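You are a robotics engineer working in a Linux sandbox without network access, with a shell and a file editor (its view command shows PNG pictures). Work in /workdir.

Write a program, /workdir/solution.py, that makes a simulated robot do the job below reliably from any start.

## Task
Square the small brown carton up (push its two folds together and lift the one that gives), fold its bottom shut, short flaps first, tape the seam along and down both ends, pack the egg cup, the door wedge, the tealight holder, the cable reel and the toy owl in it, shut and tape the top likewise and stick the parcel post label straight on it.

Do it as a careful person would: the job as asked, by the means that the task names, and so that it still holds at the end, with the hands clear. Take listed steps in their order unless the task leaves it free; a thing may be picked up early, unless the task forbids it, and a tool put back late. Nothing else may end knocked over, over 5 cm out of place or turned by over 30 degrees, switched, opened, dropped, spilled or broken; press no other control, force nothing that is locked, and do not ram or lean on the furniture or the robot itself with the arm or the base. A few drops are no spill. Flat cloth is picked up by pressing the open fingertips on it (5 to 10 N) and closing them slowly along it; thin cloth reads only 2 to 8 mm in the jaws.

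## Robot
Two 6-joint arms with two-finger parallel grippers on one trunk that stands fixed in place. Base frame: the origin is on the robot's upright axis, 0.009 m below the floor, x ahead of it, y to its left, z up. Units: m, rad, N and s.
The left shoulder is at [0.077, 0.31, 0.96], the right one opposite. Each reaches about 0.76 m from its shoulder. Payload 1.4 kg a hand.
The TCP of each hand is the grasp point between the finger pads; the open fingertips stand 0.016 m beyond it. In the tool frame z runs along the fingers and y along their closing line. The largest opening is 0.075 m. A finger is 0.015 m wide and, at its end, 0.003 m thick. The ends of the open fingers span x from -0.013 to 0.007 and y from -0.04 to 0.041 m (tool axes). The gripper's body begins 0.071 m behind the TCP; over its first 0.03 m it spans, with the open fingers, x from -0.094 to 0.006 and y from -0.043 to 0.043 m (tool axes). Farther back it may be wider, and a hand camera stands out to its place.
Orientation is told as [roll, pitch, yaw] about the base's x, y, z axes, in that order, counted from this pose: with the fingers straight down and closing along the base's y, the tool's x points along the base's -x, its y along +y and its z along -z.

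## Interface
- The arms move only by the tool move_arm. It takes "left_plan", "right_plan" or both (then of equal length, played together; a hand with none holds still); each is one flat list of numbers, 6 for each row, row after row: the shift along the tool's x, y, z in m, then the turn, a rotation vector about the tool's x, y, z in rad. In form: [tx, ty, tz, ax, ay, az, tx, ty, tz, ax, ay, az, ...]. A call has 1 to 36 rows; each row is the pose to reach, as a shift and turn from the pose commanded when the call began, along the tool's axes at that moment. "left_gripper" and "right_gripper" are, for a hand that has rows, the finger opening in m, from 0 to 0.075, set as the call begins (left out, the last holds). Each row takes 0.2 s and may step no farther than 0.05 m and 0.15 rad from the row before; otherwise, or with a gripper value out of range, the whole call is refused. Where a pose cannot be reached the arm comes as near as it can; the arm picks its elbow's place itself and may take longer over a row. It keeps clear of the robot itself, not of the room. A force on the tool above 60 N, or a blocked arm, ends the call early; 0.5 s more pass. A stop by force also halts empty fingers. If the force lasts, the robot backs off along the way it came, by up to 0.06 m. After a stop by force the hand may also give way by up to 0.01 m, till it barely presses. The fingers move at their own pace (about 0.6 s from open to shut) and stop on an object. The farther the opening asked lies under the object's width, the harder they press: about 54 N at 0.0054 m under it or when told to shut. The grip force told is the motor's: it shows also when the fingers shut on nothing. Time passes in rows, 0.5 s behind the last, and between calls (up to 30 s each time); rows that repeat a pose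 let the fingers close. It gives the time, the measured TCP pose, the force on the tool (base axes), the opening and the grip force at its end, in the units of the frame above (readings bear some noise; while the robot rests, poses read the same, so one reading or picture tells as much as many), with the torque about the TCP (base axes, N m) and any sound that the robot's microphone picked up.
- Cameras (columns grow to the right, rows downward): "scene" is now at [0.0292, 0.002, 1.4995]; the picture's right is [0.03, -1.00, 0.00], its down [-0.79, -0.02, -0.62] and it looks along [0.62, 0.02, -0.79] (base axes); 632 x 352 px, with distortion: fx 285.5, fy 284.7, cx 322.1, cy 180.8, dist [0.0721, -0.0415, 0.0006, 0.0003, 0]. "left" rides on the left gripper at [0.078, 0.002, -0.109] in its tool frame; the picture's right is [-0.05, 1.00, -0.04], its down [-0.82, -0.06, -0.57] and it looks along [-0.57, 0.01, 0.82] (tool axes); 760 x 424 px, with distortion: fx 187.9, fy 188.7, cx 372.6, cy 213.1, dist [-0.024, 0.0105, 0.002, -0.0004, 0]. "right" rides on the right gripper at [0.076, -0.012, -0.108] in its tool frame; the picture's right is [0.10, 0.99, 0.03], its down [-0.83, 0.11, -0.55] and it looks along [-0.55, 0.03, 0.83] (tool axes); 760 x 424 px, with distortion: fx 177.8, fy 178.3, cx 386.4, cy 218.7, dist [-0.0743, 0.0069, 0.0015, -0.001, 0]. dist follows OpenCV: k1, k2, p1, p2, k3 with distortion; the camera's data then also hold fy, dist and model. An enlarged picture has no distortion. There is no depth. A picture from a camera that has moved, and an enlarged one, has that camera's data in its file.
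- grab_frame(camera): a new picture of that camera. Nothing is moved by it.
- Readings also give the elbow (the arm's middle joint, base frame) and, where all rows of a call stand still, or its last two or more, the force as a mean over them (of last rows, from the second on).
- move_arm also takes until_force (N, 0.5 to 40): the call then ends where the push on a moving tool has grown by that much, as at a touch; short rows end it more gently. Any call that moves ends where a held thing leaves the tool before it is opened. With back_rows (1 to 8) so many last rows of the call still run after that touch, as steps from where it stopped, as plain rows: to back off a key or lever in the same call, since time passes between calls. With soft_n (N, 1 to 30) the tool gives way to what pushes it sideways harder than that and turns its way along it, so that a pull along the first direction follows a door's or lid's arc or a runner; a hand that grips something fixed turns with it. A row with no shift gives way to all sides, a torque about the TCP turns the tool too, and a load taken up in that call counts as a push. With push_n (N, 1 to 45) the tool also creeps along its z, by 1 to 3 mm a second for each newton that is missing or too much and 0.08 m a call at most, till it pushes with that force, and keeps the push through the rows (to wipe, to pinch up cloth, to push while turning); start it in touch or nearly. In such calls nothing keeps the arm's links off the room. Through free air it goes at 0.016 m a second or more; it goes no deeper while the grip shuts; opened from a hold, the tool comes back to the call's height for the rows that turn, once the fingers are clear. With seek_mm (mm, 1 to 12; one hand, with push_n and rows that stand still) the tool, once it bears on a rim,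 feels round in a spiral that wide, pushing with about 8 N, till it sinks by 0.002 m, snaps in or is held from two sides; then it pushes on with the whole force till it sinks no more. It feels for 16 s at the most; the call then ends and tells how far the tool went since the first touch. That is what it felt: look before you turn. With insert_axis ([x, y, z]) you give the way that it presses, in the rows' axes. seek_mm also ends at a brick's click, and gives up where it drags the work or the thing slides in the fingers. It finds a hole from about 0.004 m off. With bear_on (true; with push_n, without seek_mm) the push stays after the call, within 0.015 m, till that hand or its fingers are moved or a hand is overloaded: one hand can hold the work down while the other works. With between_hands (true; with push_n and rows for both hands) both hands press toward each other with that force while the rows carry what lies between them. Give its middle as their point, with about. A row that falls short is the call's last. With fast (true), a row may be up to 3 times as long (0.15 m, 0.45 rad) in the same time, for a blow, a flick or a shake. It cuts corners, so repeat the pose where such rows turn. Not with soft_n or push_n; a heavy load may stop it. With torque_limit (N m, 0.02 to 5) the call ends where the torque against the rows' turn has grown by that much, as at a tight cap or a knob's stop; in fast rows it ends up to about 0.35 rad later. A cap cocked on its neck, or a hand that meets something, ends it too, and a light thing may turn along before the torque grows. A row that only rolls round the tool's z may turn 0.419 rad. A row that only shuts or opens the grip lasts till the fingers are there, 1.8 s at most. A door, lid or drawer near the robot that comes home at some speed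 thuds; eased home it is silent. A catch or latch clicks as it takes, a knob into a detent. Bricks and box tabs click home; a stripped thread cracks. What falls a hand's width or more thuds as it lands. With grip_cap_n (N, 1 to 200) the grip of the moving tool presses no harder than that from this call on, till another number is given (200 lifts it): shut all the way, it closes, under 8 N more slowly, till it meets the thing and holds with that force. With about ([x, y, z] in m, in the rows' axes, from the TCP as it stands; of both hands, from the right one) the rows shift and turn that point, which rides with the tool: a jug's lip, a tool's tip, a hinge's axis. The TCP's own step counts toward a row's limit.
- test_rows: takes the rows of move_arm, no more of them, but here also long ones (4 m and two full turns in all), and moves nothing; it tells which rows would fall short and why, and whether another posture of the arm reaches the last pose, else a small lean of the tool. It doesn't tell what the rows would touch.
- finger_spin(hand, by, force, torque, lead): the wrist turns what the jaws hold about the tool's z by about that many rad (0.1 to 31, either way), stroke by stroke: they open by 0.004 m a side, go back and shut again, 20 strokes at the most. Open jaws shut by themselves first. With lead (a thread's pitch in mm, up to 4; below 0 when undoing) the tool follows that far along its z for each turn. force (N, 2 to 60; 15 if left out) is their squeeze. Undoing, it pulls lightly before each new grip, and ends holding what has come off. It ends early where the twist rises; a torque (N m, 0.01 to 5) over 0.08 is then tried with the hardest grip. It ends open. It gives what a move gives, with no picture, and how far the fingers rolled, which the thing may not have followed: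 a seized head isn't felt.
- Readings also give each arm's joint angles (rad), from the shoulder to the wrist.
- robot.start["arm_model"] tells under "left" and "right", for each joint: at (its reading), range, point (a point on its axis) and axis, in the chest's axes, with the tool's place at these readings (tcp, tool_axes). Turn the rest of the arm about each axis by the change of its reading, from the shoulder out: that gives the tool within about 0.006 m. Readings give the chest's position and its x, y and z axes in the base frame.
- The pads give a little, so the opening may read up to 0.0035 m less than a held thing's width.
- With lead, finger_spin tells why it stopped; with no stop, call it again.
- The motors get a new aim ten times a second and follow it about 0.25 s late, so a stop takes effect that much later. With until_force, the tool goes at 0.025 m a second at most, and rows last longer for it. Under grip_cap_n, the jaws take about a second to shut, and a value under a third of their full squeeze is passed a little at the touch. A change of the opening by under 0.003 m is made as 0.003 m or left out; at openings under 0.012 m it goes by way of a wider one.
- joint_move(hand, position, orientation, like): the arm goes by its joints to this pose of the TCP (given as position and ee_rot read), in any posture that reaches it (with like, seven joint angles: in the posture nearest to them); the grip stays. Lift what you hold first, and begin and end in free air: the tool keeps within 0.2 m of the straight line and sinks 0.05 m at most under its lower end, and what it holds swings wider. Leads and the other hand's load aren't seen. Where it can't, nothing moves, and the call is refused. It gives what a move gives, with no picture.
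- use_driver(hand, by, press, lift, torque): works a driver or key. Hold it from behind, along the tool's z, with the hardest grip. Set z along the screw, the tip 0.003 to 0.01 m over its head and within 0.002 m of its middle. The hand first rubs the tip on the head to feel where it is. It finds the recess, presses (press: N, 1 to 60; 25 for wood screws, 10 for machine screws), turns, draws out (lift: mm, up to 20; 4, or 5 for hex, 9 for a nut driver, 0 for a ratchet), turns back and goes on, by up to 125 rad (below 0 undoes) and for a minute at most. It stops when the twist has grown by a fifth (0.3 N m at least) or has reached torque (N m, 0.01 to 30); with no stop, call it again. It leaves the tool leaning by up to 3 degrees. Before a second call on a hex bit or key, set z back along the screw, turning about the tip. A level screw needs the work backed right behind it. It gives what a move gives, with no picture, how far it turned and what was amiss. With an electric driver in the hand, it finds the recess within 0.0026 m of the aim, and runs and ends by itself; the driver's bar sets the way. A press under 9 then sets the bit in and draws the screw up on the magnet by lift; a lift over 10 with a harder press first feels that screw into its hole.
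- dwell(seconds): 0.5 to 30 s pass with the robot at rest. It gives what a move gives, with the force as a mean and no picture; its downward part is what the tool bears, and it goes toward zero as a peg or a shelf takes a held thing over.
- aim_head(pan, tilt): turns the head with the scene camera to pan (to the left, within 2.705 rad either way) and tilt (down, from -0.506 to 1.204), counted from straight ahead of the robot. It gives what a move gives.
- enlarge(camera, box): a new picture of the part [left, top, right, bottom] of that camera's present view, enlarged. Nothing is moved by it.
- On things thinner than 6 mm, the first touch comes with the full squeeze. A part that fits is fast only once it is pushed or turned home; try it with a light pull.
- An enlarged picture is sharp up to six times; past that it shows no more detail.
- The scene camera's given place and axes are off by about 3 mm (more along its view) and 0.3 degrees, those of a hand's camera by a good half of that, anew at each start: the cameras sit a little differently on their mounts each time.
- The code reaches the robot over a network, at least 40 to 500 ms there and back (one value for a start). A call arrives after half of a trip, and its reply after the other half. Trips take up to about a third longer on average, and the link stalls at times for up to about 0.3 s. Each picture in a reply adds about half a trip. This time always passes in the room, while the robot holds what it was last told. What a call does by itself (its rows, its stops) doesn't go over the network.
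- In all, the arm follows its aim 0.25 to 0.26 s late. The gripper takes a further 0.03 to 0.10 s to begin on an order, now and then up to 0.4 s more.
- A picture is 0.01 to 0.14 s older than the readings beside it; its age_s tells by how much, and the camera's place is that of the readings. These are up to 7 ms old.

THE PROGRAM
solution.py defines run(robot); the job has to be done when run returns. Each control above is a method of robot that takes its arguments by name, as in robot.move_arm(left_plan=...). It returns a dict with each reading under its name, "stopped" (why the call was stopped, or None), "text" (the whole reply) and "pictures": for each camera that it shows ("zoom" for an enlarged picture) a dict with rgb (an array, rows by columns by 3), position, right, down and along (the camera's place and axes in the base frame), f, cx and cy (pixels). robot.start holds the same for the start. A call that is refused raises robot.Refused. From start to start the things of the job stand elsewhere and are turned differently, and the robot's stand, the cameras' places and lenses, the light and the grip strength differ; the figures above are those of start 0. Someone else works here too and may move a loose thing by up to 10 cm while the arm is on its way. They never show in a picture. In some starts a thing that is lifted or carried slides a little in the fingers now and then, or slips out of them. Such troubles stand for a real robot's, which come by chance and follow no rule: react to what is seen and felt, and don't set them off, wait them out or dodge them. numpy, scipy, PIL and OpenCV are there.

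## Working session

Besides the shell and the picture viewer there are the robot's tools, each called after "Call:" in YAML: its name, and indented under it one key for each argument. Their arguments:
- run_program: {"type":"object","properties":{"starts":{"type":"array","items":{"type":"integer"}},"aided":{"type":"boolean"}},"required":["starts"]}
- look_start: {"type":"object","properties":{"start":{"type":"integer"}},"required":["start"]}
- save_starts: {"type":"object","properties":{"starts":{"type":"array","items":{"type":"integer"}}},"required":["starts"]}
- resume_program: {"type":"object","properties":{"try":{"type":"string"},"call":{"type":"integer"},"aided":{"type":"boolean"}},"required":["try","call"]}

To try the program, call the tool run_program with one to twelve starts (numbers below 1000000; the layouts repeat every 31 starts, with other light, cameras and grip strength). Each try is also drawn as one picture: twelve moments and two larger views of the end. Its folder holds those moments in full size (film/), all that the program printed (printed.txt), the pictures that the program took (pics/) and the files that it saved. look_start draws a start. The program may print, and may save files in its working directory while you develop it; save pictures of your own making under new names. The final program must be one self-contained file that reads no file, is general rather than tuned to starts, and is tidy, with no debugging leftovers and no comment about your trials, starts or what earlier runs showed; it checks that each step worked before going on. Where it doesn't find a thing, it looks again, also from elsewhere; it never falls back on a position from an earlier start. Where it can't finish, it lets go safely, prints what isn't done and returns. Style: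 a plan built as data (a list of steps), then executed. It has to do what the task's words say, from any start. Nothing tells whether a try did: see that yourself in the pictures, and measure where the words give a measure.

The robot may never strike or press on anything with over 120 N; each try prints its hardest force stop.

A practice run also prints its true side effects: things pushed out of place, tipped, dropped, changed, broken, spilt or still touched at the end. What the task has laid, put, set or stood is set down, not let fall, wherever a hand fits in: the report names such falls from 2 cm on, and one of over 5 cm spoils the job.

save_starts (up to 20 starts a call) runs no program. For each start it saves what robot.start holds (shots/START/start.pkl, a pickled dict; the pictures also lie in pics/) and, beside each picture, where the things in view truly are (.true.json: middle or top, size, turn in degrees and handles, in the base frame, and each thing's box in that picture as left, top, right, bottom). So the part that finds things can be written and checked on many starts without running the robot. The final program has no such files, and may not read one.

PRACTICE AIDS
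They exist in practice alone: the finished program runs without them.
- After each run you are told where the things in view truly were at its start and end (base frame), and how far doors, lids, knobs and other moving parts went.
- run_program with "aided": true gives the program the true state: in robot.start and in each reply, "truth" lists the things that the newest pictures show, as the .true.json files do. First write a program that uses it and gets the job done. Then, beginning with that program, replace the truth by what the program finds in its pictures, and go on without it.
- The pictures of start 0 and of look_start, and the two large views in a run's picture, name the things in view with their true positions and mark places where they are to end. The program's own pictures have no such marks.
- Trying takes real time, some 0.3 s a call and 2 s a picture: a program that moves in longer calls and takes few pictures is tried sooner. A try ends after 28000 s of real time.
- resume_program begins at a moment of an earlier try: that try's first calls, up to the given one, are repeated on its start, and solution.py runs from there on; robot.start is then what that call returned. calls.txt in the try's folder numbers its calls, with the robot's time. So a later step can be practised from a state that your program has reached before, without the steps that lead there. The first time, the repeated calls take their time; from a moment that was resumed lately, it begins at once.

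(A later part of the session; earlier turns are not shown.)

```bash
cd /workdir && cat dry; cat src/fake.py | head -70; ./dry 5 2>&1 | tail; ./mk FAILS=6
```

```text
#!/bin/bash
# [LIM=steer limit CL=choice limit] dry [starts]: kinematic dry runs of solution.py; lists costly choices and failures
export OMP_NUM_THREADS=1 OPENBLAS_NUM_THREADS=1
S=${@:-$(seq 0 30)}
echo $S | tr ' ' '\n' | xargs -P2 -I{} sh -c 'rm -f /workdir/tmp/fake{}/log.txt; python3 /workdir/src/fake.py {} 2>&1 | tail -4 | cut -c1-150 > /workdir/tmp/dry{}.txt'
python3 - $S <<'P'
import sys,re,os
for s in sys.argv[1:]:
    last=open(f'tmp/dry{s}.txt').read().strip().split('\n')[-1]; out=[]; step=''
    if 'no data' in last: continue
    for l in open(f'tmp/fake{s}/log.txt'):
        l=re.sub(r'np.float64|\| -?180.0 -?0.0','',l.strip()); l=re.sub(r'(\.\d\d)\d+',r'\1',l); l=re.sub(r' +',' ',l)
        m=re.match(r'choose (?!grip_for).*?\] ([\d.]+)|squaring.* ([\d.]+)$|label plan \(+([\d.]+)',l)
        if l.startswith('====='): step=' '.join(l.split()[1:5])
        elif m and float(m.group(m.lastindex))>float(os.environ.get('CL',1.5)): out.append(l.replace('choose ',''))
        elif l.startswith('steer') and float(l.split()[1])>float(os.environ.get('LIM',20)) or re.search('^XXXXX|Error|^SOFT',l): out.append(step+': '+l)
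    print(last.split(' sim')[0] if not out and ' sim' in last else last,*[chr(10)+'  '+o[:150] for o in list(dict.fromkeys(out))[:6]])
P
"""dry run of solution.py (dev build) with a kinematic stand-in: python3 src/fake.py START  (survey pictures of run 053, or checkpoint of RESUME)"""
import sys,os,runpy,pickle,glob,time,copy
sys.path.insert(0,'/workdir/src')
from tools import *
S=sys.argv[1]
class Fake:
    class Refused(Exception): pass
    def __init__(s):
        s.start=start(int(S)%31); s.now=dict(s.start,truth=[],text='clock',stopped=None,pictures={})
    def put(s,h,p):
        q=ARM[h].inverse([p])[0][0]; d=ARM[h].side
        s.now[h+'_position']=list(p.p); s.now[h+'_ee_rot']=list(to_rpy(p.R)); s.now[h+'_joint angles']=[d*q[0],q[1],0,q[2],q[3],math.pi/2-d*q[4],-d*q[5]]
    def __getattr__(s,name):
        def f(**k):
            if name in('grab_frame','enlarge'): return dict(text='',pictures={'zoom' if name=='enlarge' else k['camera']:s.start['pictures'][k['camera']]})
            if name=='aim_head' and k['pan']>2: return
            rig=sys._getframe(1).f_locals['self']; s.now=dict(rig.now,truth=[],text='clock',stopped=None,pictures={})
            if name=='joint_move': s.put(k['hand'],Pose(k['position'],from_rpy(k['orientation'])))
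            if name=='dwell': s.now['clock']+=k['seconds']
            if name=='move_arm':
                fr=sys._getframe(1); st={}
                while fr: st[fr.f_code.co_name]=fr; fr=fr.f_back
                for h in HANDS:
                    if h+'_plan' in k:
                        a=rig.arm[h]; s.put(h,ARM[h].forward(a.inverse([st['move'].f_locals['last'][h]])[0][0]-rig.offset[h])); n=len(k[h+'_plan'])/30
                        if h+'_gripper' in k: s.now[h+'_gripper_width']=k[h+'_gripper'] or (st['take_up'].f_locals['width'] if 'take_up' in st else 0)
                s.now['clock']=round(s.now['clock']+n+.7,1)
            return s.now
        return f
os.makedirs('/workdir/tmp/fake'+S,exist_ok=True); os.chdir('/workdir/tmp/fake'+S)
G=runpy.run_path('/workdir/solution.py'); g=G['run'].__globals__; B=g['Bench']; W={'taped':-LEFT}
cks=sorted(f for f in glob.glob('/workdir/runs/*/ck_1?.pkl') if int(f.split('/')[3][:3])>=54 and int(f.split('start')[1].split('/')[0])%31==int(S)%31)
if cks and not g['RESUME']: g['RESUME']=(cks[-1].split('/')[3],int(cks[-1].split('ck_')[1][:-4]))
vs=None if g['RESUME'] or not os.path.exists('/workdir/runs/053_start'+S) or S=='23' else views('053_start'+S)
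_look=g['Rig'].look
g['Rig'].look=lambda r,c,box=None: vs[0] if c=='scene' and vs else _look(r,c)
def view_of(b,p,half): W['b']=b; b.view=vs[{.8:5,.42:1,.3:2,.22:3,.35:4}.get(half,1)] if vs else 1; return b.view
B.view_of=view_of
if not vs and not g['RESUME']: print(S,'no data'); sys.exit()
def stub(name,f):
    real=g[name]; g[name]=lambda *a,**k: real(*a,**k) if W['b'].index==0 else f(W['b'],*a,**k)
stub('see_carton',lambda b,*a: b.shapes[0]); stub('see_gun',lambda b,*a: b.gun); stub('see_item',lambda b,v,l,n,f: b.items[n])
stub('see_label',lambda b,v,l,h,*a: b.carton.lid() if a else None if 'label' in b.load.values() else b.label)
g['see_grasp']=lambda *a:a[-1]; g['fit_arm']=lambda *a:(np.zeros(15),1); g['compare']=lambda *a:0; g['true_item']=lambda *a:0
g['taped_share']=lambda v,l,p,a: 1.0*((p.mean(0)-W['b'].carton.pose.p)@W['taped']>0)
def wrapf(name,f):
    real=g[name]
    def w(*a,**k): r=real(*a,**k); x=f(*a,**k); return r if x is None else x
    g[name]=w
wrapf('shove',lambda b,s,t: W.update(taped=rot(UP,t)@W['taped'])); wrapf('lay_strip',lambda b: W.update(taped=b.carton.pose.R[:,0])); wrapf('is_packed',lambda *a: True)
if os.environ.get('DROP'):
    def drop(b,*a):
        if not W.get('dropped'):
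            x,y,yaw,f=map(float,os.environ['DROP'].split(',')); W['dropped']=1; b.gun=g['level_pose'](x,y,b.level,yaw*DEG)*g['GUN_SIDES'][int(f)][0]
    wrapf('half_turn',drop); g['PLAN'][:]=[(s[0],g['half_turn']) if s[1].__name__=='half_turn' else s for s in g['PLAN']]
r=Fake(); t=time.time(); G['run'](r); print(S,'sim %.0f s, cpu %.0f s'%(r.now['clock'],time.time()-t))
5
```

Call:
run_program:
  starts: [8,9,2,7,10,14,0,5,11,16]
  aided: true

```text
start 8: the program ran to its end; ended at 734 s after 250 calls; force stops 0; side effects: order gun on the floor; picture: runs/064_start8/film.png
truly, at the start (base frame, m): small brown carton middle [0.455, -0.203, 0.751], turned -89.0 degrees; egg cup middle [0.54, 0.042, 0.775], turned -149.0 degrees; small brown carton inside top [0.41, -0.204, 0.828], turned -89.0 degrees; door wedge middle [0.689, 0.049, 0.769], turned 43.0 degrees; tealight holder middle [0.614, 0.083, 0.769], turned -68.0 degrees; cable reel middle [0.612, 0.005, 0.765], turned -78.0 degrees; toy owl middle [0.552, 0.098, 0.773], turned -97.0 degrees; parcel post label middle [0.671, -0.143, 0.825], turned -96.0 degrees; small brown carton left bottom flap middle [0.369, -0.169, 0.758], turned to 0.0 degrees (shut 90.0, open 0.0); small brown carton front bottom flap middle [0.366, -0.204, 0.751], turned to 0.0 degrees (shut 90.0, open 0.0); small brown carton left wall middle [0.454, -0.168, 0.758], turned to 2.0 degrees (shut 90.0, open 0.0); small brown carton back bottom flap middle [0.368, -0.354, 0.76], turned to 0.0 degrees (shut 90.0, open 0.0); small brown carton back wall middle [0.457, -0.353, 0.76], turned to 178.0 degrees (shut 90.0, open 0.0); small brown carton left top flap middle [0.539, -0.166, 0.758], turned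 to 0.0 degrees (shut 90.0, open 0.0); small brown carton front top flap middle [0.544, -0.201, 0.751], turned to 0.0 degrees (shut 90.0, open 0.0); small brown carton back top flap middle [0.546, -0.351, 0.76], turned to 0.0 degrees (shut 90.0, open 0.0)
truly, at the end (base frame, m): small brown carton middle [0.309, -0.188, 0.876], turned -95.0 degrees; egg cup middle [0.54, 0.042, 0.775], turned -149.0 degrees; door wedge middle [0.689, 0.049, 0.769], turned 43.0 degrees; tealight holder middle [0.614, 0.083, 0.769], turned -68.0 degrees; cable reel middle [0.612, 0.005, 0.765], turned -78.0 degrees; toy owl middle [0.552, 0.098, 0.773], turned -97.0 degrees; parcel post label middle [0.671, -0.143, 0.825], turned -96.0 degrees; small brown carton right wall middle [0.376, -0.304, 0.876], turned to 91.8 degrees (shut 90.0, open 0.0); small brown carton right bottom flap middle [0.378, -0.266, 0.923], turned to 89.8 degrees (shut 90.0, open 0.0); small brown carton right top flap middle [0.375, -0.303, 0.791], turned to 0.3 degrees (shut 90.0, open 0.0); small brown carton front bottom flap middle [0.339, -0.19, 0.949], turned to 53.2 degrees (shut 90.0, open 0.0); small brown carton front top flap middle [0.309, -0.188, 0.787], turned to 0.2 degrees (shut 90.0, open 0.0)
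truly, parts that move: small brown carton left bottom flap turns from 90 (shut) to 0 (open) degrees: 0 at the start, -0.7 to 155.8 on the way, 94.8 at the end; small brown carton front bottom flap turns from 90 (shut) to 0 (open) degrees: 0 at the start, -0.3 to 90.3 on the way, 53.2 at the end; small brown carton left wall turns from 90 (shut) to 0 (open) degrees: 2 at the start, 2 to 135 on the way, 91.8 at the end; small brown carton back bottom flap turns from 90 (shut) to 0 (open) degrees: 0 at the start, -17.1 to 90.5 on the way, 53.3 at the end; small brown carton back wall turns from 90 (shut) to 0 (open) degrees: 178 at the start, 45 to 178 on the way, 88.2 at the end; small brown carton left top flap turns from 90 (shut) to 0 (open) degrees: 0 at the start, 0 to 1 on the way, 1 at the end; small brown carton front top flap turns from 90 (shut) to 0 (open) degrees: 0 at the start, 0 to 1.9 on the way, 0.2 at the end; small brown carton back top flap turns from 90 (shut) to 0 (open) degrees: 0 at the start, 0 to 1.3 on the way, 1.3 at the end
tape the bottom seam from one end: the tape gun has slid in the hand
tape the bottom seam from one end: the move was stopped: stopped in row 9 (right hand): the held thing left the tool; the commanded pose is now the measured one
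tape the bottom seam from one end: the tape gun is not to be seen
tape the bottom seam from one end: the tape gun is not to be seen
tape the bottom seam from one end: the tape gun is not to be seen
Not done: tape the bottom seam from one end; turn the carton end for end; tape the bottom seam from the other end; turn the carton over; pack the egg cup; pack the door wedge; pack the tealight holder; pack the cable reel; pack the toy owl; fold the short top flaps; fold the long top flaps; tape the top seam from one end; turn the carton end for end; tape the top seam from the other end; stick the label on; put the tape gun back.

start 9: the program ran to its end; ended at 403 s after 129 calls; force stops 0; side effects: none; picture: runs/064_start9/film.png
truly, at the start (base frame, m): small brown carton middle [0.377, -0.269, 0.735], turned -77.0 degrees; egg cup middle [0.506, 0.015, 0.759], turned 179.0 degrees; small brown carton inside top [0.334, -0.279, 0.812], turned -77.0 degrees; door wedge middle [0.578, -0.016, 0.754], turned 75.0 degrees; tealight holder middle [0.408, -0.077, 0.753], turned -83.0 degrees; cable reel middle [0.503, -0.077, 0.75], turned -20.0 degrees; toy owl middle [0.398, -0.005, 0.756], turned 76.0 degrees; parcel post label middle [0.628, -0.236, 0.809], turned -86.0 degrees; small brown carton left bottom flap middle [0.286, -0.254, 0.742], turned to 0.0 degrees (shut 90.0, open 0.0); small brown carton front bottom flap middle [0.29, -0.289, 0.735], turned to 0.0 degrees (shut 90.0, open 0.0); small brown carton left wall middle [0.369, -0.235, 0.742], turned to 2.0 degrees (shut 90.0, open 0.0); small brown carton back bottom flap middle [0.323, -0.435, 0.744], turned to 0.0 degrees (shut 90.0, open 0.0); small brown carton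 left top flap middle [0.452, -0.216, 0.742], turned to 0.0 degrees (shut 90.0, open 0.0); small brown carton front top flap middle [0.464, -0.25, 0.735], turned to 0.0 degrees (shut 90.0, open 0.0); small brown carton back wall middle [0.41, -0.416, 0.744], turned to 178.0 degrees (shut 90.0, open 0.0); small brown carton back top flap middle [0.496, -0.396, 0.744], turned to 0.0 degrees (shut 90.0, open 0.0)
truly, at the end (base frame, m): small brown carton middle [0.402, -0.28, 0.735], turned -95.0 degrees; egg cup middle [0.506, 0.015, 0.759], turned 179.0 degrees; small brown carton inside top [0.358, -0.277, 0.812], turned -95.0 degrees; door wedge middle [0.578, -0.016, 0.754], turned 75.0 degrees; tealight holder middle [0.408, -0.077, 0.753], turned -83.0 degrees; cable reel middle [0.503, -0.077, 0.75], turned -20.0 degrees; toy owl middle [0.398, -0.005, 0.756], turned 76.0 degrees; parcel post label middle [0.628, -0.236, 0.809], turned -86.0 degrees; small brown carton right bottom flap middle [0.308, -0.381, 0.812], turned to 0.0 degrees (shut 90.0, open 0.0); small brown carton back bottom flap middle [0.314, -0.265, 0.889], turned to 0.0 degrees (shut 90.0, open 0.0); small brown carton right wall middle [0.393, -0.388, 0.812], turned to 92.8 degrees (shut 90.0, open 0.0); small brown carton back wall middle [0.403, -0.273, 0.889], turned to 87.2 degrees (shut 90.0, open 0.0); small brown carton front bottom flap middle [0.314, -0.273, 0.735], turned to 0.1 degrees (shut 90.0, open 0.0); small brown carton right top flap middle [0.477, -0.396, 0.812], turned to 0.0 degrees (shut 90.0, open 0.0); blue tape gun middle [0.312, -0.791, 0.762], turned -129.0 degrees
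truly, parts that move: small brown carton left bottom flap turns from 90 (shut) to 0 (open) degrees: 0 at the start, 0 to 0 on the way, -0 at the end; small brown carton front bottom flap turns from 90 (shut) to 0 (open) degrees: 0 at the start, 0 to 0.1 on the way, 0.1 at the end; small brown carton left wall turns from 90 (shut) to 0 (open) degrees: 2 at the start, 2 to 135 on the way, 92.8 at the end; small brown carton back bottom flap turns from 90 (shut) to 0 (open) degrees: 0 at the start, 0 to 0 on the way, 0 at the end; small brown carton left top flap turns from 90 (shut) to 0 (open) degrees: 0 at the start, 0 to 0 on the way, -0 at the end; small brown carton front top flap turns from 90 (shut) to 0 (open) degrees: 0 at the start, 0 to 0 on the way, 0 at the end; small brown carton back wall turns from 90 (shut) to 0 (open) degrees: 178 at the start, 45 to 178 on the way, 87.2 at the end; small brown carton back top flap turns from 90 (shut) to 0 (open) degrees: 0 at the start, 0 to 0 on the way, 0 at the end
stand the carton bottom up: the move was stopped: out of reach
stand the carton bottom up: the move was stopped: out of reach
stand the carton bottom up: the move was stopped: out of reach
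stand the carton bottom up: the move was stopped: out of reach
stand the carton bottom up: the move was stopped: out of reach
Not done: stand the carton bottom up; lay the tape gun ready; fold the short bottom flaps; fold the long bottom flaps; tape the bottom seam from one end; turn the carton end for end; tape the bottom seam from the other end; turn the carton over; pack the egg cup; pack the door wedge; pack the tealight holder; pack the cable reel; pack the toy owl; fold the short top flaps; fold the long top flaps; tape the top seam from one end; turn the carton end for end; tape the top seam from the other end; stick the label on; put the tape gun back.

start 2: the program ran to its end; ended at 866 s after 302 calls; force stops 0; side effects: none; picture: runs/064_start2/film.png
truly, at the start (base frame, m): small brown carton middle [0.43, -0.085, 0.739], turned -68.0 degrees; egg cup middle [0.382, 0.135, 0.763], turned -155.0 degrees; small brown carton inside top [0.388, -0.102, 0.815], turned -68.0 degrees; door wedge middle [0.436, 0.265, 0.758], turned -69.0 degrees; tealight holder middle [0.434, 0.175, 0.757], turned -117.0 degrees; cable reel middle [0.381, 0.214, 0.753], turned -17.0 degrees; toy owl middle [0.312, 0.195, 0.761], turned -76.0 degrees; parcel post label middle [0.653, -0.005, 0.812], turned -61.0 degrees; small brown carton left bottom flap middle [0.338, -0.084, 0.745], turned to 0.0 degrees (shut 90.0, open 0.0); small brown carton front bottom flap middle [0.347, -0.118, 0.739], turned to 0.0 degrees (shut 90.0, open 0.0); small brown carton left wall middle [0.416, -0.052, 0.745], turned to 2.0 degrees (shut 90.0, open 0.0); small brown carton back bottom flap middle [0.404, -0.257, 0.748], turned to 0.0 degrees (shut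 90.0, open 0.0); small brown carton back wall middle [0.486, -0.223, 0.748], turned to 178.0 degrees (shut 90.0, open 0.0); small brown carton left top flap middle [0.495, -0.02, 0.745], turned to 0.0 degrees (shut 90.0, open 0.0); small brown carton front top flap middle [0.512, -0.051, 0.739], turned to 0.0 degrees (shut 90.0, open 0.0); small brown carton back top flap middle [0.569, -0.19, 0.748], turned to 0.0 degrees (shut 90.0, open 0.0)
truly, at the end (base frame, m): small brown carton middle [0.316, -0.18, 0.863], turned -96.0 degrees; egg cup middle [0.382, 0.137, 0.763], turned -156.0 degrees; small brown carton inside top [0.392, -0.188, 0.908], turned -96.0 degrees; door wedge middle [0.436, 0.267, 0.758], turned -69.0 degrees; tealight holder middle [0.434, 0.177, 0.757], turned -117.0 degrees; cable reel middle [0.381, 0.216, 0.753], turned -17.0 degrees; toy owl middle [0.312, 0.197, 0.761], turned -76.0 degrees; parcel post label middle [0.653, -0.005, 0.812], turned -61.0 degrees; blue tape gun middle [0.386, -0.589, 0.786], turned 94.0 degrees; small brown carton right wall middle [0.381, -0.3, 0.863], turned to 89.0 degrees (shut 90.0, open 0.0); small brown carton right bottom flap middle [0.385, -0.263, 0.906], turned to 95.7 degrees (shut 90.0, open 0.0); small brown carton right top flap middle [0.381, -0.3, 0.778], turned to -0.0 degrees (shut 90.0, open 0.0); small brown carton front bottom flap middle [0.346, -0.183, 0.937], turned to 53.5 degrees (shut 90.0, open 0.0)
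truly, parts that move: small brown carton left bottom flap turns from 90 (shut) to 0 (open) degrees: 0 at the start, -0.7 to 147.6 on the way, 89.6 at the end; small brown carton front bottom flap turns from 90 (shut) to 0 (open) degrees: 0 at the start, -1.7 to 90.8 on the way, 53.5 at the end; small brown carton left wall turns from 90 (shut) to 0 (open) degrees: 2 at the start, 2 to 135 on the way, 89 at the end; small brown carton back bottom flap turns from 90 (shut) to 0 (open) degrees: 0 at the start, -17.9 to 90.7 on the way, 53.5 at the end; small brown carton back wall turns from 90 (shut) to 0 (open) degrees: 178 at the start, 45 to 178 on the way, 91 at the end; small brown carton left top flap turns from 90 (shut) to 0 (open) degrees: 0 at the start, 0 to 1.3 on the way, 1.2 at the end; small brown carton front top flap turns from 90 (shut) to 0 (open) degrees: 0 at the start, -1.8 to 1.2 on the way, 0.2 at the end; small brown carton back top flap turns from 90 (shut) to 0 (open) degrees: 0 at the start, 0 to 2.8 on the way, 0.6 at the end
lay the tape gun aside: the move was stopped: stopped in row 16 (right hand): the held thing left the tool; the commanded pose is now the measured one
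lay the tape gun aside: the move was stopped: stopped in row 6 (right hand): the held thing left the tool; the commanded pose is now the measured one
tape the bottom seam from one end: the tape has not stuck to the seam
tape the bottom seam from one end: the tape has not stuck to the seam
tape the bottom seam from one end: the move was stopped: stopped in row 25 (right hand): the held thing left the tool; the commanded pose is now the measured one
tape the bottom seam from one end: the tape gun has been moved

start 7: the program ran to its end; ended at 1331 s after 480 calls; force stops 0; side effects: order gun is still touched; picture: runs/064_start7/film.png
truly, at the start (base frame, m): small brown carton middle [0.413, -0.189, 0.741], turned -119.0 degrees; egg cup middle [0.413, 0.156, 0.764], turned 114.0 degrees; small brown carton inside top [0.374, -0.167, 0.818], turned -119.0 degrees; door wedge middle [0.425, 0.228, 0.759], turned -5.0 degrees; tealight holder middle [0.503, 0.107, 0.758], turned 173.0 degrees; cable reel middle [0.49, 0.177, 0.755], turned -173.0 degrees; toy owl middle [0.45, 0.077, 0.764], turned 8.0 degrees; parcel post label middle [0.629, -0.154, 0.814], turned -96.0 degrees; small brown carton left bottom flap middle [0.356, -0.117, 0.747], turned to 0.0 degrees (shut 90.0, open 0.0); small brown carton front bottom flap middle [0.335, -0.145, 0.741], turned to 0.0 degrees (shut 90.0, open 0.0); small brown carton back bottom flap middle [0.262, -0.276, 0.75], turned to 0.0 degrees (shut 90.0, open 0.0); small brown carton left wall middle [0.43, -0.158, 0.747], turned to 2.0 degrees (shut 90.0, open 0.0); small brown carton back wall middle [0.339, -0.319, 0.75], turned to 178.0 degrees (shut 90.0, open 0.0); small brown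 carton right bottom flap middle [0.248, -0.308, 0.744], turned to -0.0 degrees (shut 90.0, open 0.0); small brown carton left top flap middle [0.504, -0.2, 0.747], turned to 0.0 degrees (shut 90.0, open 0.0); small brown carton front top flap middle [0.49, -0.232, 0.741], turned to 0.0 degrees (shut 90.0, open 0.0)
truly, at the end (base frame, m): small brown carton middle [0.456, -0.181, 0.866], turned 96.0 degrees; egg cup middle [0.413, 0.156, 0.764], turned 114.0 degrees; small brown carton inside top [0.38, -0.189, 0.91], turned 96.0 degrees; door wedge middle [0.425, 0.228, 0.759], turned -5.0 degrees; tealight holder middle [0.503, 0.107, 0.758], turned 173.0 degrees; cable reel middle [0.49, 0.177, 0.755], turned -173.0 degrees; toy owl middle [0.45, 0.077, 0.764], turned 8.0 degrees; parcel post label middle [0.629, -0.154, 0.814], turned -96.0 degrees; blue tape gun middle [0.075, -0.524, 0.955], turned 106.0 degrees; small brown carton left wall middle [0.39, -0.299, 0.866], turned to 89.4 degrees (shut 90.0, open 0.0); small brown carton left bottom flap middle [0.387, -0.262, 0.908], turned to 96.4 degrees (shut 90.0, open 0.0); small brown carton left top flap middle [0.39, -0.299, 0.781], turned to 1.2 degrees (shut 90.0, open 0.0); small brown carton back wall middle [0.303, -0.195, 0.866], turned to 90.6 degrees (shut 90.0, open 0.0); small brown carton back bottom flap middle [0.341, -0.191, 0.916], turned to 90.6 degrees (shut 90.0, open 0.0)
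truly, parts that move: small brown carton left bottom flap turns from 90 (shut) to 0 (open) degrees: 0 at the start, -0.9 to 159.4 on the way, 96.4 at the end; small brown carton front bottom flap turns from 90 (shut) to 0 (open) degrees: 0 at the start, -0.2 to 90.7 on the way, 90.6 at the end; small brown carton back bottom flap turns from 90 (shut) to 0 (open) degrees: 0 at the start, -15.6 to 90.9 on the way, 90.6 at the end; small brown carton left wall turns from 90 (shut) to 0 (open) degrees: 2 at the start, 2 to 135 on the way, 89.4 at the end; small brown carton back wall turns from 90 (shut) to 0 (open) degrees: 178 at the start, 45 to 178 on the way, 90.6 at the end; small brown carton right bottom flap turns from 90 (shut) to 0 (open) degrees: -0 at the start, -0.7 to 144.3 on the way, 94.5 at the end; small brown carton left top flap turns from 90 (shut) to 0 (open) degrees: 0 at the start, 0 to 1.3 on the way, 1.2 at the end; small brown carton front top flap turns from 90 (shut) to 0 (open) degrees: 0 at the start, 0 to 2.5 on the way, 1.3 at the end
tape the bottom seam from one end: the tape gun has slid in the hand
tape the bottom seam from one end: the tape gun has slid in the hand
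tape the bottom seam from one end: the tape gun has slid in the hand
tape the bottom seam from one end: the move was stopped: stopped in row 20 (right hand): the held thing left the tool; the commanded pose is now the measured one
turn the carton end for end: the carton does not turn
tape the bottom seam from the other end: the tape gun has slid in the hand
tape the bottom seam from the other end: the move was stopped: stopped in row 5 (right hand): the arm was blocked; the commanded pose is now the measured one

start 10: the program ran to its end; ended at 2272 s after 768 calls; force stops 0; side effects: none; picture: runs/064_start10/film.png
truly, at the start (base frame, m): small brown carton middle [0.395, -0.265, 0.738], turned -105.0 degrees; egg cup middle [0.377, 0.096, 0.759], turned 172.0 degrees; small brown carton inside top [0.352, -0.254, 0.814], turned -105.0 degrees; door wedge middle [0.533, 0.141, 0.756], turned 92.0 degrees; tealight holder middle [0.451, 0.164, 0.755], turned -132.0 degrees; cable reel middle [0.442, 0.072, 0.752], turned 114.0 degrees; toy owl middle [0.388, 0.149, 0.76], turned -179.0 degrees; parcel post label middle [0.674, -0.197, 0.811], turned -82.0 degrees; small brown carton left bottom flap middle [0.322, -0.21, 0.744], turned to 0.0 degrees (shut 90.0, open 0.0); small brown carton front bottom flap middle [0.309, -0.243, 0.738], turned to 0.0 degrees (shut 90.0, open 0.0); small brown carton left wall middle [0.404, -0.231, 0.744], turned to 2.0 degrees (shut 90.0, open 0.0); small brown carton back bottom flap middle [0.271, -0.388, 0.747], turned to 0.0 degrees (shut 90.0, open 0.0); small brown carton back wall middle [0.357, -0.41, 0.747], turned to 178.0 degrees (shut 90.0, open 0.0); small brown carton left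 top flap middle [0.486, -0.253, 0.744], turned to 0.0 degrees (shut 90.0, open 0.0); small brown carton front top flap middle [0.481, -0.288, 0.738], turned to 0.0 degrees (shut 90.0, open 0.0); small brown carton back top flap middle [0.443, -0.433, 0.747], turned to 0.0 degrees (shut 90.0, open 0.0)
truly, at the end (base frame, m): small brown carton middle [0.443, -0.197, 0.788], turned -94.0 degrees; toy owl middle [0.323, -0.233, 0.763], turned 138.0 degrees; parcel post label middle [0.328, -0.182, 0.842], turned -3.0 degrees; small brown carton right wall middle [0.358, -0.303, 0.788], turned to 89.6 degrees (shut 90.0, open 0.0); small brown carton right top flap middle [0.361, -0.265, 0.835], turned to 90.0 degrees (shut 90.0, open 0.0); small brown carton back top flap middle [0.328, -0.189, 0.839], turned to 90.3 degrees (shut 90.0, open 0.0); small brown carton back wall middle [0.29, -0.186, 0.788], turned to 90.4 degrees (shut 90.0, open 0.0)
truly, parts that move: small brown carton left bottom flap turns from 90 (shut) to 0 (open) degrees: 0 at the start, -0.8 to 160.1 on the way, 89.7 at the end; small brown carton front bottom flap turns from 90 (shut) to 0 (open) degrees: 0 at the start, -0.2 to 90.4 on the way, 90 at the end; small brown carton left wall turns from 90 (shut) to 0 (open) degrees: 2 at the start, 2 to 135 on the way, 89.6 at the end; small brown carton back bottom flap turns from 90 (shut) to 0 (open) degrees: 0 at the start, -15.4 to 90.6 on the way, 90 at the end; small brown carton back wall turns from 90 (shut) to 0 (open) degrees: 178 at the start, 45 to 178 on the way, 90.4 at the end; small brown carton left top flap turns from 90 (shut) to 0 (open) degrees: 0 at the start, -1.6 to 135.6 on the way, 90 at the end; small brown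 carton front top flap turns from 90 (shut) to 0 (open) degrees: 0 at the start, -0.2 to 90.3 on the way, 90.2 at the end; small brown carton back top flap turns from 90 (shut) to 0 (open) degrees: 0 at the start, -14.8 to 90.3 on the way, 90.3 at the end
tape the bottom seam from one end: the tape has not stuck to the seam
stick the label on: the label has stayed on its feeder
The parcel is packed, taped and labelled.

start 14: the program ran to its end; ended at 2147 s after 758 calls; force stops 0; side effects: none; picture: runs/064_start14/film.png
truly, at the start (base frame, m): small brown carton middle [0.467, -0.302, 0.741], turned -70.0 degrees; egg cup middle [0.52, -0.054, 0.763], turned 133.0 degrees; small brown carton inside top [0.425, -0.317, 0.818], turned -70.0 degrees; door wedge middle [0.648, 0.027, 0.759], turned -66.0 degrees; tealight holder middle [0.596, -0.036, 0.76], turned 25.0 degrees; cable reel middle [0.563, 0.032, 0.757], turned 98.0 degrees; toy owl middle [0.499, 0.046, 0.763], turned 29.0 degrees; parcel post label middle [0.716, -0.222, 0.815], turned -65.0 degrees; small brown carton left bottom flap middle [0.375, -0.298, 0.748], turned to 0.0 degrees (shut 90.0, open 0.0); small brown carton front bottom flap middle [0.384, -0.333, 0.741], turned to 0.0 degrees (shut 90.0, open 0.0); small brown carton left wall middle [0.454, -0.269, 0.748], turned to 2.0 degrees (shut 90.0, open 0.0); small brown carton back bottom flap middle [0.436, -0.473, 0.75], turned to 0.0 degrees (shut 90.0, open 0.0); small brown carton back wall middle [0.519, -0.442, 0.75], turned to 178.0 degrees (shut 90.0, open 0.0); small brown carton left top flap middle [0.534, -0.239, 0.748], turned to 0.0 degrees (shut 90.0, open 0.0); small brown carton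 front top flap middle [0.55, -0.271, 0.741], turned to 0.0 degrees (shut 90.0, open 0.0); small brown carton back top flap middle [0.602, -0.411, 0.75], turned to 0.0 degrees (shut 90.0, open 0.0)
truly, at the end (base frame, m): small brown carton middle [0.481, -0.232, 0.792], turned -84.0 degrees; small brown carton inside top [0.405, -0.24, 0.747], turned -84.0 degrees; toy owl middle [0.372, -0.269, 0.765], turned 15.0 degrees; parcel post label middle [0.363, -0.238, 0.844], turned 8.0 degrees; small brown carton right top flap middle [0.412, -0.312, 0.839], turned to 90.0 degrees (shut 90.0, open 0.0); small brown carton right wall middle [0.415, -0.35, 0.792], turned to 90.7 degrees (shut 90.0, open 0.0); small brown carton back wall middle [0.328, -0.245, 0.792], turned to 89.3 degrees (shut 90.0, open 0.0); small brown carton back top flap middle [0.366, -0.241, 0.842], turned to 90.3 degrees (shut 90.0, open 0.0)
truly, parts that move: small brown carton left bottom flap turns from 90 (shut) to 0 (open) degrees: 0 at the start, -0.4 to 144.9 on the way, 89.7 at the end; small brown carton front bottom flap turns from 90 (shut) to 0 (open) degrees: 0 at the start, -2.1 to 90.4 on the way, 90 at the end; small brown carton left wall turns from 90 (shut) to 0 (open) degrees: 2 at the start, 2 to 135 on the way, 90.7 at the end; small brown carton back bottom flap turns from 90 (shut) to 0 (open) degrees: 0 at the start, -15.9 to 90.6 on the way, 90 at the end; small brown carton back wall turns from 90 (shut) to 0 (open) degrees: 178 at the start, 45 to 178 on the way, 89.3 at the end; small brown carton left top flap turns from 90 (shut) to 0 (open) degrees: 0 at the start, -1.6 to 141 on the way, 90 at the end; small brown carton front top flap turns from 90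 (shut) to 0 (open) degrees: 0 at the start, -0.2 to 90.4 on the way, 90.2 at the end; small brown carton back top flap turns from 90 (shut) to 0 (open) degrees: 0 at the start, -15.7 to 90.4 on the way, 90.3 at the end
The parcel is packed, taped and labelled.

start 0: the program ran to its end; ended at 1244 s after 420 calls; force stops 0; side effects: order gun on the floor; picture: runs/064_start0/film.png
truly, at the start (base frame, m): small brown carton middle [0.521, -0.143, 0.751], turned -82.0 degrees; egg cup middle [0.568, 0.104, 0.775], turned 25.0 degrees; small brown carton inside top [0.477, -0.149, 0.827], turned -82.0 degrees; door wedge middle [0.442, 0.177, 0.767], turned 55.0 degrees; tealight holder middle [0.473, 0.108, 0.767], turned -14.0 degrees; cable reel middle [0.508, 0.167, 0.765], turned -167.0 degrees; toy owl middle [0.519, 0.07, 0.772], turned 157.0 degrees; parcel post label middle [0.753, -0.106, 0.824], turned -77.0 degrees; small brown carton left bottom flap middle [0.432, -0.12, 0.757], turned to 0.0 degrees (shut 90.0, open 0.0); small brown carton front bottom flap middle [0.433, -0.155, 0.751], turned to 0.0 degrees (shut 90.0, open 0.0); small brown carton back bottom flap middle [0.453, -0.303, 0.76], turned to 0.0 degrees (shut 90.0, open 0.0); small brown carton left wall middle [0.516, -0.108, 0.757], turned to 2.0 degrees (shut 90.0, open 0.0); small brown carton back wall middle [0.541, -0.291, 0.76], turned to 178.0 degrees (shut 90.0, open 0.0); small brown carton left top flap middle [0.601, -0.097, 0.757], turned to 0.0 degrees (shut 90.0, open 0.0); small brown carton front top flap middle [0.609, -0.131, 0.751], turned to 0.0 degrees (shut 90.0, open 0.0); small brown carton back top flap middle [0.629,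 -0.279, 0.76], turned to 0.0 degrees (shut 90.0, open 0.0)
truly, at the end (base frame, m): small brown carton middle [0.549, -0.144, 0.875], turned 87.0 degrees; egg cup middle [0.568, 0.105, 0.775], turned 25.0 degrees; small brown carton inside top [0.473, -0.14, 0.92], turned 87.0 degrees; door wedge middle [0.442, 0.177, 0.767], turned 55.0 degrees; tealight holder middle [0.473, 0.109, 0.767], turned -14.0 degrees; cable reel middle [0.508, 0.167, 0.765], turned -167.0 degrees; toy owl middle [0.519, 0.07, 0.772], turned 157.0 degrees; parcel post label middle [0.753, -0.106, 0.824], turned -77.0 degrees
truly, parts that move: small brown carton left bottom flap turns from 90 (shut) to 0 (open) degrees: 0 at the start, -0.6 to 144.5 on the way, 90 at the end; small brown carton front bottom flap turns from 90 (shut) to 0 (open) degrees: 0 at the start, -1.1 to 90.3 on the way, 90.3 at the end; small brown carton back bottom flap turns from 90 (shut) to 0 (open) degrees: 0 at the start, -16.7 to 90.4 on the way, 90.3 at the end; small brown carton left wall turns from 90 (shut) to 0 (open) degrees: 2 at the start, 2 to 135 on the way, 91.5 at the end; small brown carton back wall turns from 90 (shut) to 0 (open) degrees: 178 at the start, 45 to 178 on the way, 88.5 at the end; small brown carton left top flap turns from 90 (shut) to 0 (open) degrees: 0 at the start, -0.2 to 1.1 on the way, -0.2 at the end; small brown carton front top flap turns from 90 (shut) to 0 (open) degrees: 0 at the start, 0 to 1.6 on the way, 0.6 at the end; small brown carton back top flap turns from 90 (shut) to 0 (open) degrees: 0 at the start, -0.1 to 1 on the way, 0.3 at the end
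tape the bottom seam from the other end: the tape gun has slid in the hand
tape the bottom seam from the other end: the move was stopped: stopped in row 26 (right hand): the held thing left the tool; the commanded pose is now the measured one
tape the bottom seam from the other end: the tape gun has been moved
tape the bottom seam from the other end: the roller has slipped off the edge
tape the bottom seam from the other end: the move was stopped: stopped in row 8 (right hand): the held thing left the tool; the commanded pose is now the measured one
Not done: tape the bottom seam from the other end; turn the carton over; pack the egg cup; pack the door wedge; pack the tealight holder; pack the cable reel; pack the toy owl; fold the short top flaps; fold the long top flaps; tape the top seam from one end; turn the carton end for end; tape the top seam from the other end; stick the label on; put the tape gun back.

start 5: the program ran to its end; ended at 2253 s after 737 calls; force stops 0; side effects: order gun is still touched; picture: runs/064_start5/film.png
truly, at the start (base frame, m): small brown carton middle [0.487, -0.073, 0.747], turned -75.0 degrees; egg cup middle [0.559, 0.182, 0.769], turned -156.0 degrees; small brown carton inside top [0.444, -0.084, 0.824], turned -75.0 degrees; door wedge middle [0.62, 0.311, 0.766], turned 145.0 degrees; tealight holder middle [0.576, 0.246, 0.764], turned 179.0 degrees; cable reel middle [0.67, 0.229, 0.762], turned 19.0 degrees; toy owl middle [0.653, 0.153, 0.769], turned -177.0 degrees; parcel post label middle [0.736, 0.014, 0.821], turned -95.0 degrees; small brown carton left bottom flap middle [0.396, -0.061, 0.754], turned to 0.0 degrees (shut 90.0, open 0.0); small brown carton front bottom flap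 middle [0.401, -0.096, 0.747], turned to 0.0 degrees (shut 90.0, open 0.0); small brown carton left wall middle [0.478, -0.039, 0.754], turned to 2.0 degrees (shut 90.0, open 0.0); small brown carton back bottom flap middle [0.441, -0.241, 0.756], turned to 0.0 degrees (shut 90.0, open 0.0); small brown carton back wall middle [0.527, -0.217, 0.756], turned to 178.0 degrees (shut 90.0, open 0.0); small brown carton left top flap middle [0.559, -0.016, 0.754], turned to 0.0 degrees (shut 90.0, open 0.0); small brown carton front top flap middle [0.573, -0.049, 0.747], turned to 0.0 degrees (shut 90.0, open 0.0); small brown carton back top flap middle [0.612, -0.194, 0.756], turned to 0.0 degrees (shut 90.0, open 0.0)
truly, at the end (base frame, m): small brown carton middle [0.537, -0.16, 0.798], turned -89.0 degrees; small brown carton inside top [0.46, -0.161, 0.753], turned -89.0 degrees; toy owl middle [0.43, -0.207, 0.773], turned 99.0 degrees; parcel post label middle [0.736, 0.014, 0.821], turned -95.0 degrees; blue tape gun middle [0.442, -0.419, 1.0], turned 91.0 degrees; small brown carton left top flap middle [0.459, -0.089, 0.845], turned to 90.0 degrees (shut 90.0, open 0.0); small brown carton back top flap middle [0.421, -0.166, 0.848], turned to 90.3 degrees (shut 90.0, open 0.0); small brown carton front top flap middle [0.498, -0.161, 0.848], turned to 90.3 degrees (shut 90.0, open 0.0); small brown carton left wall middle [0.458, -0.051, 0.798], turned to 88.5 degrees (shut 90.0, open 0.0); small brown carton back wall middle [0.383, -0.166, 0.798], turned to 91.5 degrees (shut 90.0, open 0.0); small brown carton right top flap middle [0.46, -0.237, 0.845], turned to 90.0 degrees (shut 90.0, open 0.0); small brown carton back bottom flap middle [0.421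, -0.166, 0.747], turned to 90.0 degrees (shut 90.0, open 0.0); small brown carton front bottom flap middle [0.498, -0.161, 0.747], turned to 90.0 degrees (shut 90.0, open 0.0); small brown carton right wall middle [0.462, -0.275, 0.798], turned to 88.5 degrees (shut 90.0, open 0.0); label feeder middle [0.762, 0.011, 0.783], turned -95.0 degrees; order tray middle [0.621, 0.253, 0.753], turned 172.0 degrees
truly, parts that move: small brown carton left bottom flap turns from 90 (shut) to 0 (open) degrees: 0 at the start, -0.1 to 161.2 on the way, 89.7 at the end; small brown carton front bottom flap turns from 90 (shut) to 0 (open) degrees: 0 at the start, -3.6 to 90.6 on the way, 90 at the end; small brown carton left wall turns from 90 (shut) to 0 (open) degrees: 2 at the start, 2 to 135 on the way, 88.5 at the end; small brown carton back bottom flap turns from 90 (shut) to 0 (open) degrees: 0 at the start, -15.4 to 90.6 on the way, 90 at the end; small brown carton back wall turns from 90 (shut) to 0 (open) degrees: 178 at the start, 45 to 178 on the way, 91.5 at the end; small brown carton left top flap turns from 90 (shut) to 0 (open) degrees: 0 at the start, -1.6 to 140.4 on the way, 90 at the end; small brown carton front top flap turns from 90 (shut) to 0 (open) degrees: 0 at the start, -1.4 to 90.3 on the way, 90.3 at the end; small brown carton back top flap turns from 90 (shut) to 0 (open) degrees: 0 at the start, -15.7 to 90.4 on the way, 90.3 at the end
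calibrate the left hand: the left hand does not find the carton where the head saw it
square the carton up: the carton is not square
tape the top seam from the other end: the tape gun has slid in the hand
tape the top seam from the other end: the right arm cannot reach there
tape the top seam from the other end: the right arm cannot reach there
tape the top seam from the other end: the right arm cannot reach there
tape the top seam from the other end: the right arm cannot reach there

start 11: the program ran to its end; ended at 2308 s after 779 calls; force stops 0; side effects: none; picture: runs/064_start11/film.png
truly, at the start (base frame, m): egg cup middle [0.414, 0.143, 0.756], turned 169.0 degrees; small brown carton inside top [0.421, -0.063, 0.809], turned -101.0 degrees; door wedge middle [0.536, 0.224, 0.751], turned 139.0 degrees; tealight holder middle [0.433, 0.234, 0.751], turned -77.0 degrees; cable reel middle [0.49, 0.175, 0.748], turned 95.0 degrees; toy owl middle [0.382, 0.203, 0.753], turned 17.0 degrees; parcel post label middle [0.712, 0.034, 0.806], turned -88.0 degrees; order tray middle [0.463, 0.199, 0.738], turned 124.0 degrees; small brown carton back bottom flap middle [0.348, -0.201, 0.741], turned to 0.0 degrees (shut 90.0, open 0.0); small brown carton front bottom flap middle [0.378, -0.054, 0.732], turned to 0.0 degrees (shut 90.0, open 0.0); small brown carton left bottom flap middle [0.388, -0.02, 0.739], turned to 0.0 degrees (shut 90.0, open 0.0); small brown carton back wall middle [0.435, -0.218, 0.741], turned to 178.0 degrees (shut 90.0, open 0.0); small brown carton left wall middle [0.472, -0.037, 0.739], turned to 2.0 degrees (shut 90.0, open 0.0); small brown carton back top flap middle [0.522, -0.236, 0.741],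 turned to 0.0 degrees (shut 90.0, open 0.0); small brown carton front top flap middle [0.552, -0.089, 0.732], turned to 0.0 degrees (shut 90.0, open 0.0); small brown carton left top flap middle [0.555, -0.054, 0.739], turned to 0.0 degrees (shut 90.0, open 0.0)
truly, at the end (base frame, m): small brown carton middle [0.513, -0.201, 0.783], turned -92.0 degrees; small brown carton inside top [0.436, -0.198, 0.738], turned -92.0 degrees; toy owl middle [0.401, -0.243, 0.756], turned 11.0 degrees; parcel post label middle [0.41, -0.193, 0.835], turned -2.0 degrees; small brown carton right wall middle [0.432, -0.31, 0.783], turned to 90.0 degrees (shut 90.0, open 0.0); small brown carton right top flap middle [0.434, -0.272, 0.83], turned to 90.0 degrees (shut 90.0, open 0.0)
truly, parts that move: small brown carton back bottom flap turns from 90 (shut) to 0 (open) degrees: 0 at the start, -17.4 to 90.8 on the way, 90 at the end; small brown carton front bottom flap turns from 90 (shut) to 0 (open) degrees: 0 at the start, -2.8 to 90.8 on the way, 90 at the end; small brown carton left bottom flap turns from 90 (shut) to 0 (open) degrees: 0 at the start, -0.3 to 159.2 on the way, 89.7 at the end; small brown carton back wall turns from 90 (shut) to 0 (open) degrees: 178 at the start, 45 to 178 on the way, 90 at the end; small brown carton left wall turns from 90 (shut) to 0 (open) degrees: 2 at the start, 2 to 135 on the way, 90 at the end; small brown carton back top flap turns from 90 (shut) to 0 (open) degrees: 0 at the start, -16.1 to 90.4 on the way, 90.3 at the end; small brown carton front top flap turns from 90 (shut) to 0 (open) degrees: 0 at the start, -0.2 to 90.3 on the way, 90.2 at the end; small brown carton left top flap turns from 90 (shut) to 0 (open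) degrees: 0 at the start, -1.5 to 137.5 on the way, 90 at the end
turn the carton over: the carton has not turned over
The parcel is packed, taped and labelled.

start 16: the program ran to its end; ended at 1485 s after 538 calls; force stops 0; side effects: order tray was pushed out of place; picture: runs/064_start16/film.png
truly, at the start (base frame, m): small brown carton middle [0.506, -0.226, 0.746], turned -79.0 degrees; egg cup middle [0.499, 0.053, 0.768], turned -144.0 degrees; small brown carton inside top [0.462, -0.234, 0.823], turned -79.0 degrees; door wedge middle [0.644, 0.119, 0.765], turned -103.0 degrees; tealight holder middle [0.566, 0.048, 0.764], turned -59.0 degrees; cable reel middle [0.587, 0.128, 0.762], turned 107.0 degrees; toy owl middle [0.51, 0.131, 0.767], turned 95.0 degrees; parcel post label middle [0.722, -0.084, 0.819], turned -74.0 degrees; small brown carton left bottom flap middle [0.416, -0.207, 0.752], turned to 0.0 degrees (shut 90.0, open 0.0); small brown carton front bottom flap middle [0.419, -0.243, 0.746], turned to 0.0 degrees (shut 90.0, open 0.0); small brown carton left wall middle [0.5, -0.192, 0.752], turned to 2.0 degrees (shut 90.0, open 0.0); small brown carton back bottom flap middle [0.447, -0.39, 0.755], turned to 0.0 degrees (shut 90.0, open 0.0); small brown carton left top flap middle [0.583, -0.176, 0.752], turned to 0.0 degrees (shut 90.0, open 0.0); small brown carton back wall middle [0.534, -0.374, 0.755], turned to 178.0 degrees (shut 90.0, open 0.0); small brown carton front top flap middle [0.594, -0.21, 0.746], turned to 0.0 degrees (shut 90.0, open 0.0); small brown carton back top flap middle [0.621, -0.357, 0.755], turned to 0.0 degrees (shut 90.0, open 0.0)
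truly, at the end (base frame, m): small brown carton middle [0.345, -0.288, 0.796], turned 94.0 degrees; egg cup middle [0.415, -0.292, 0.768], turned 147.0 degrees; door wedge middle [0.67, 0.155, 0.765], turned -120.0 degrees; tealight holder middle [0.599, 0.113, 0.764], turned -55.0 degrees; cable reel middle [0.611, 0.178, 0.762], turned 97.0 degrees; toy owl middle [0.538, 0.193, 0.767], turned 85.0 degrees; parcel post label middle [0.722, -0.084, 0.819], turned -74.0 degrees; small brown carton front top flap middle [0.345, -0.288, 0.885], turned to 1.2 degrees (shut 90.0, open 0.0); small brown carton left top flap middle [0.43, -0.395, 0.881], turned to 1.2 degrees (shut 90.0, open 0.0); small brown carton left wall middle [0.43, -0.396, 0.796], turned to 91.4 degrees (shut 90.0, open 0.0); small brown carton left bottom flap middle [0.428, -0.358, 0.752], turned to 93.6 degrees (shut 90.0, open 0.0); small brown carton front bottom flap middle [0.383, -0.285, 0.746], turned to 90.4 degrees (shut 90.0, open 0.0)
truly, parts that move: small brown carton left bottom flap turns from 90 (shut) to 0 (open) degrees: 0 at the start, -0.4 to 156.7 on the way, 93.6 at the end; small brown carton front bottom flap turns from 90 (shut) to 0 (open) degrees: 0 at the start, -5.2 to 90.5 on the way, 90.4 at the end; small brown carton left wall turns from 90 (shut) to 0 (open) degrees: 2 at the start, 2 to 135 on the way, 91.4 at the end; small brown carton back bottom flap turns from 90 (shut) to 0 (open) degrees: 0 at the start, -7.6 to 90.7 on the way, 90.5 at the end; small brown carton left top flap turns from 90 (shut) to 0 (open) degrees: 0 at the start, -0.4 to 1.4 on the way, 1.2 at the end; small brown carton back wall turns from 90 (shut) to 0 (open) degrees: 178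 at the start, 45 to 178 on the way, 88.6 at the end; small brown carton front top flap turns from 90 (shut) to 0 (open) degrees: 0 at the start, -0.3 to 7 on the way, 1.2 at the end; small brown carton back top flap turns from 90 (shut) to 0 (open) degrees: 0 at the start, -15.5 to 2.9 on the way, -1.6 at the end
square the carton up: a fingertip has slipped off its fold
fold the short bottom flaps: a flap does not give
fold the long bottom flaps: a flap does not give
fold the long bottom flaps: a flap does not give
pack the door wedge: the door wedge is not in the hand
pack the door wedge: the move was stopped: stopped in row 6 (left hand): the held thing left the tool; the commanded pose is now the measured one
```

```bash
cd /workdir; cat lg; for s in 8 2 7 0 5 10 14 11 16; do echo "--- $s"; grep -n "grasp\|XXXXX" runs/064_start$s/log.txt | cut -c1-170 | head -24; done
```

```text
#!/bin/bash
# lg [run] [width] : the log without plain calls (A=regex keeps these angles, e.g. A=lw or A=.bf)
d=$(ls -d runs/${1:-}* | tail -1); [ -d runs/$1 ] && d=runs/$1; echo $d; grep -v '^#[0-9]* [a-z_]* t=\|^     [lr] \|^viewing' $d/log.txt | sed -E "s/\b(${A:-zzz}):/\1=/g; s/ ?\b[a-z]{2,3}:-?[0-9]+\??//g; s/np.float64|array//g; s/(-?[0-9]+)\.([] ,])/\1\2/g; s/-0\b([] ,])/0\1/g; s/\[ +/[/g; s/\| -?180.0 -?0.0//; s/(0\.[0-9]{3})[0-9]+( |\])/\1\2/g" | tr -s ' ' | cut -c1-${2:-200}
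--- 8
543:grasp [112.5  65.9  90.5  22.  -12.2  -0.8] 0.0010
544:XXXXX the tape gun has slid in the hand call 211
550:XXXXX the move was stopped: stopped in row 9 (right hand): the held thing left the tool; the commanded pose is now the measured one call 213
582:XXXXX the tape gun is not to be seen call 226
609:XXXXX the tape gun is not to be seen call 237
636:XXXXX the tape gun is not to be seen call 248
--- 2
155:XXXXX the move was stopped: stopped in row 16 (right hand): the held thing left the tool; the commanded pose is now the measured one call 70
188:XXXXX the move was stopped: stopped in row 6 (right hand): the held thing left the tool; the commanded pose is now the measured one call 82
588:grasp [ 1.3  0.2 -0.4  0.1  4.9  0.4] 0.0001
641:XXXXX the tape has not stuck to the seam call 244
676:grasp [-0.5  0.  -0.3 -0.   5.2  0.1] 0.0001
725:XXXXX the tape has not stuck to the seam call 277
758:XXXXX the move was stopped: stopped in row 25 (right hand): the held thing left the tool; the commanded pose is now the measured one call 290
779:XXXXX the tape gun has been moved call 298
--- 7
571:grasp [  66.   -43.6 -130.3    0.3  403.     0. ] 0.0027
572:XXXXX the tape gun has slid in the hand call 221
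654:grasp [  60.8  -43.3 -129.9    0.3  406.     0. ] 0.0026
655:XXXXX the tape gun has slid in the hand call 258
737:grasp [-4.5  0.5 -6.4  0.7 37.   5.3] 0.0006
738:XXXXX the tape gun has slid in the hand call 295
787:XXXXX the move was stopped: stopped in row 20 (right hand): the held thing left the tool; the commanded pose is now the measured one call 316
865:grasp [ 0.1 -0.2 -0.3 -0.1  2.  -0.4] 0.0000
1078:XXXXX the carton does not turn call 428
1189:grasp [ 46.5  -0.6  77.7   0.3 186.8 -40.1] 0.0026
1190:XXXXX the tape gun has slid in the hand call 470
1200:XXXXX the move was stopped: stopped in row 5 (right hand): the arm was blocked; the commanded pose is now the measured one call 474
--- 0
589:grasp [-0.7 -0.  -0.3 -0.   0.2 -0.1] 0.0001
768:grasp [ 22.2   1.5  63.2  25.7 -11.3   8.7] 0.0003
769:XXXXX the tape gun has slid in the hand call 293
824:XXXXX the move was stopped: stopped in row 26 (right hand): the held thing left the tool; the commanded pose is now the measured one call 317
848:XXXXX the tape gun has been moved call 326
947:grasp [-2.  -0.2 -0.6 -0.   5.1 -0.4] 0.0001
967:XXXXX the roller has slipped off the edge call 374
1048:grasp [-0.2 -0.3 -0.6 -0.1  1.7 -0.7] 0.0001
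1067:XXXXX the move was stopped: stopped in row 8 (right hand): the held thing left the tool; the commanded pose is now the measured one call 414
--- 5
76:XXXXX the left hand does not find the carton where the head saw it call 36
317:XXXXX the carton is not square call 131
650:grasp [-3.4  0.5  0.6  0.2  0.8  1.2] 0.0001
823:grasp [-1.9  0.4  0.1  0.2 -0.1  1. ] 0.0001
1726:grasp [-0.7  0.5  0.2  0.2 -1.   1.2] 0.0001
1900:grasp [ 126.2    0.2 -141.3   -0.4 -159.5   34.5] 0.0003
1901:XXXXX the tape gun has slid in the hand call 730
1906:XXXXX the right arm cannot reach there call 732
1909:XXXXX the right arm cannot reach there call 733
1912:XXXXX the right arm cannot reach there call 734
1915:XXXXX the right arm cannot reach there call 735
--- 10
539:grasp [ 1.8  0.3 -0.7  0.1  0.9  0.8] 0.0001
590:XXXXX the tape has not stuck to the seam call 227
625:grasp [ 1.6  0.3 -0.4  0.1  0.1  0.7] 0.0001
796:grasp [ 1.6  0.4 -0.6  0.1  1.7  1. ] 0.0001
1616:grasp [ 1.1  0.3 -1.   0.1  1.8  0.8] 0.0001
1805:grasp [ 0.8  0.3 -0.2  0.1 -0.7  0.7] 0.0001
1885:XXXXX the label has stayed on its feeder call 718
--- 14
585:grasp [-1.5 -0.3 -0.2 -0.1  0.5 -0.8] 0.0001
757:grasp [ 0.8 -0.3 -0.3 -0.1  1.5 -0.7] 0.0001
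1628:grasp [-0.8 -0.3 -0.1 -0.1  1.2 -0.6] 0.0000
1799:grasp [-1.1 -0.3 -0.  -0.1  0.8 -0.7] 0.0001
--- 11
534:grasp [-1.1  0.1 -0.   0.   2.3  0.1] 0.0000
706:grasp [-2.8 -0.1 -0.  -0.   2.5 -0.2] 0.0000
797:XXXXX the carton has not turned over call 298
1734:grasp [-0.5 -0.  -0.2 -0.   3.8 -0. ] 0.0000
1904:grasp [-1.5  0.1 -0.1  0.   3.   0.1] 0.0000
--- 16
248:XXXXX a fingertip has slipped off its fold call 103
616:XXXXX a flap does not give call 226
821:XXXXX a flap does not give call 291
922:XXXXX a flap does not give call 321
1034:grasp [-0.6 -0.4 -0.3 -0.1  0.7 -0.9] 0.0000
1207:grasp [-2.1 -0.4 -0.2 -0.1 -0.3 -0.9] 0.0000
1442:XXXXX the door wedge is not in the hand call 515
1477:XXXXX the move was stopped: stopped in row 6 (left hand): the held thing left the tool; the commanded pose is now the measured one call 529
```

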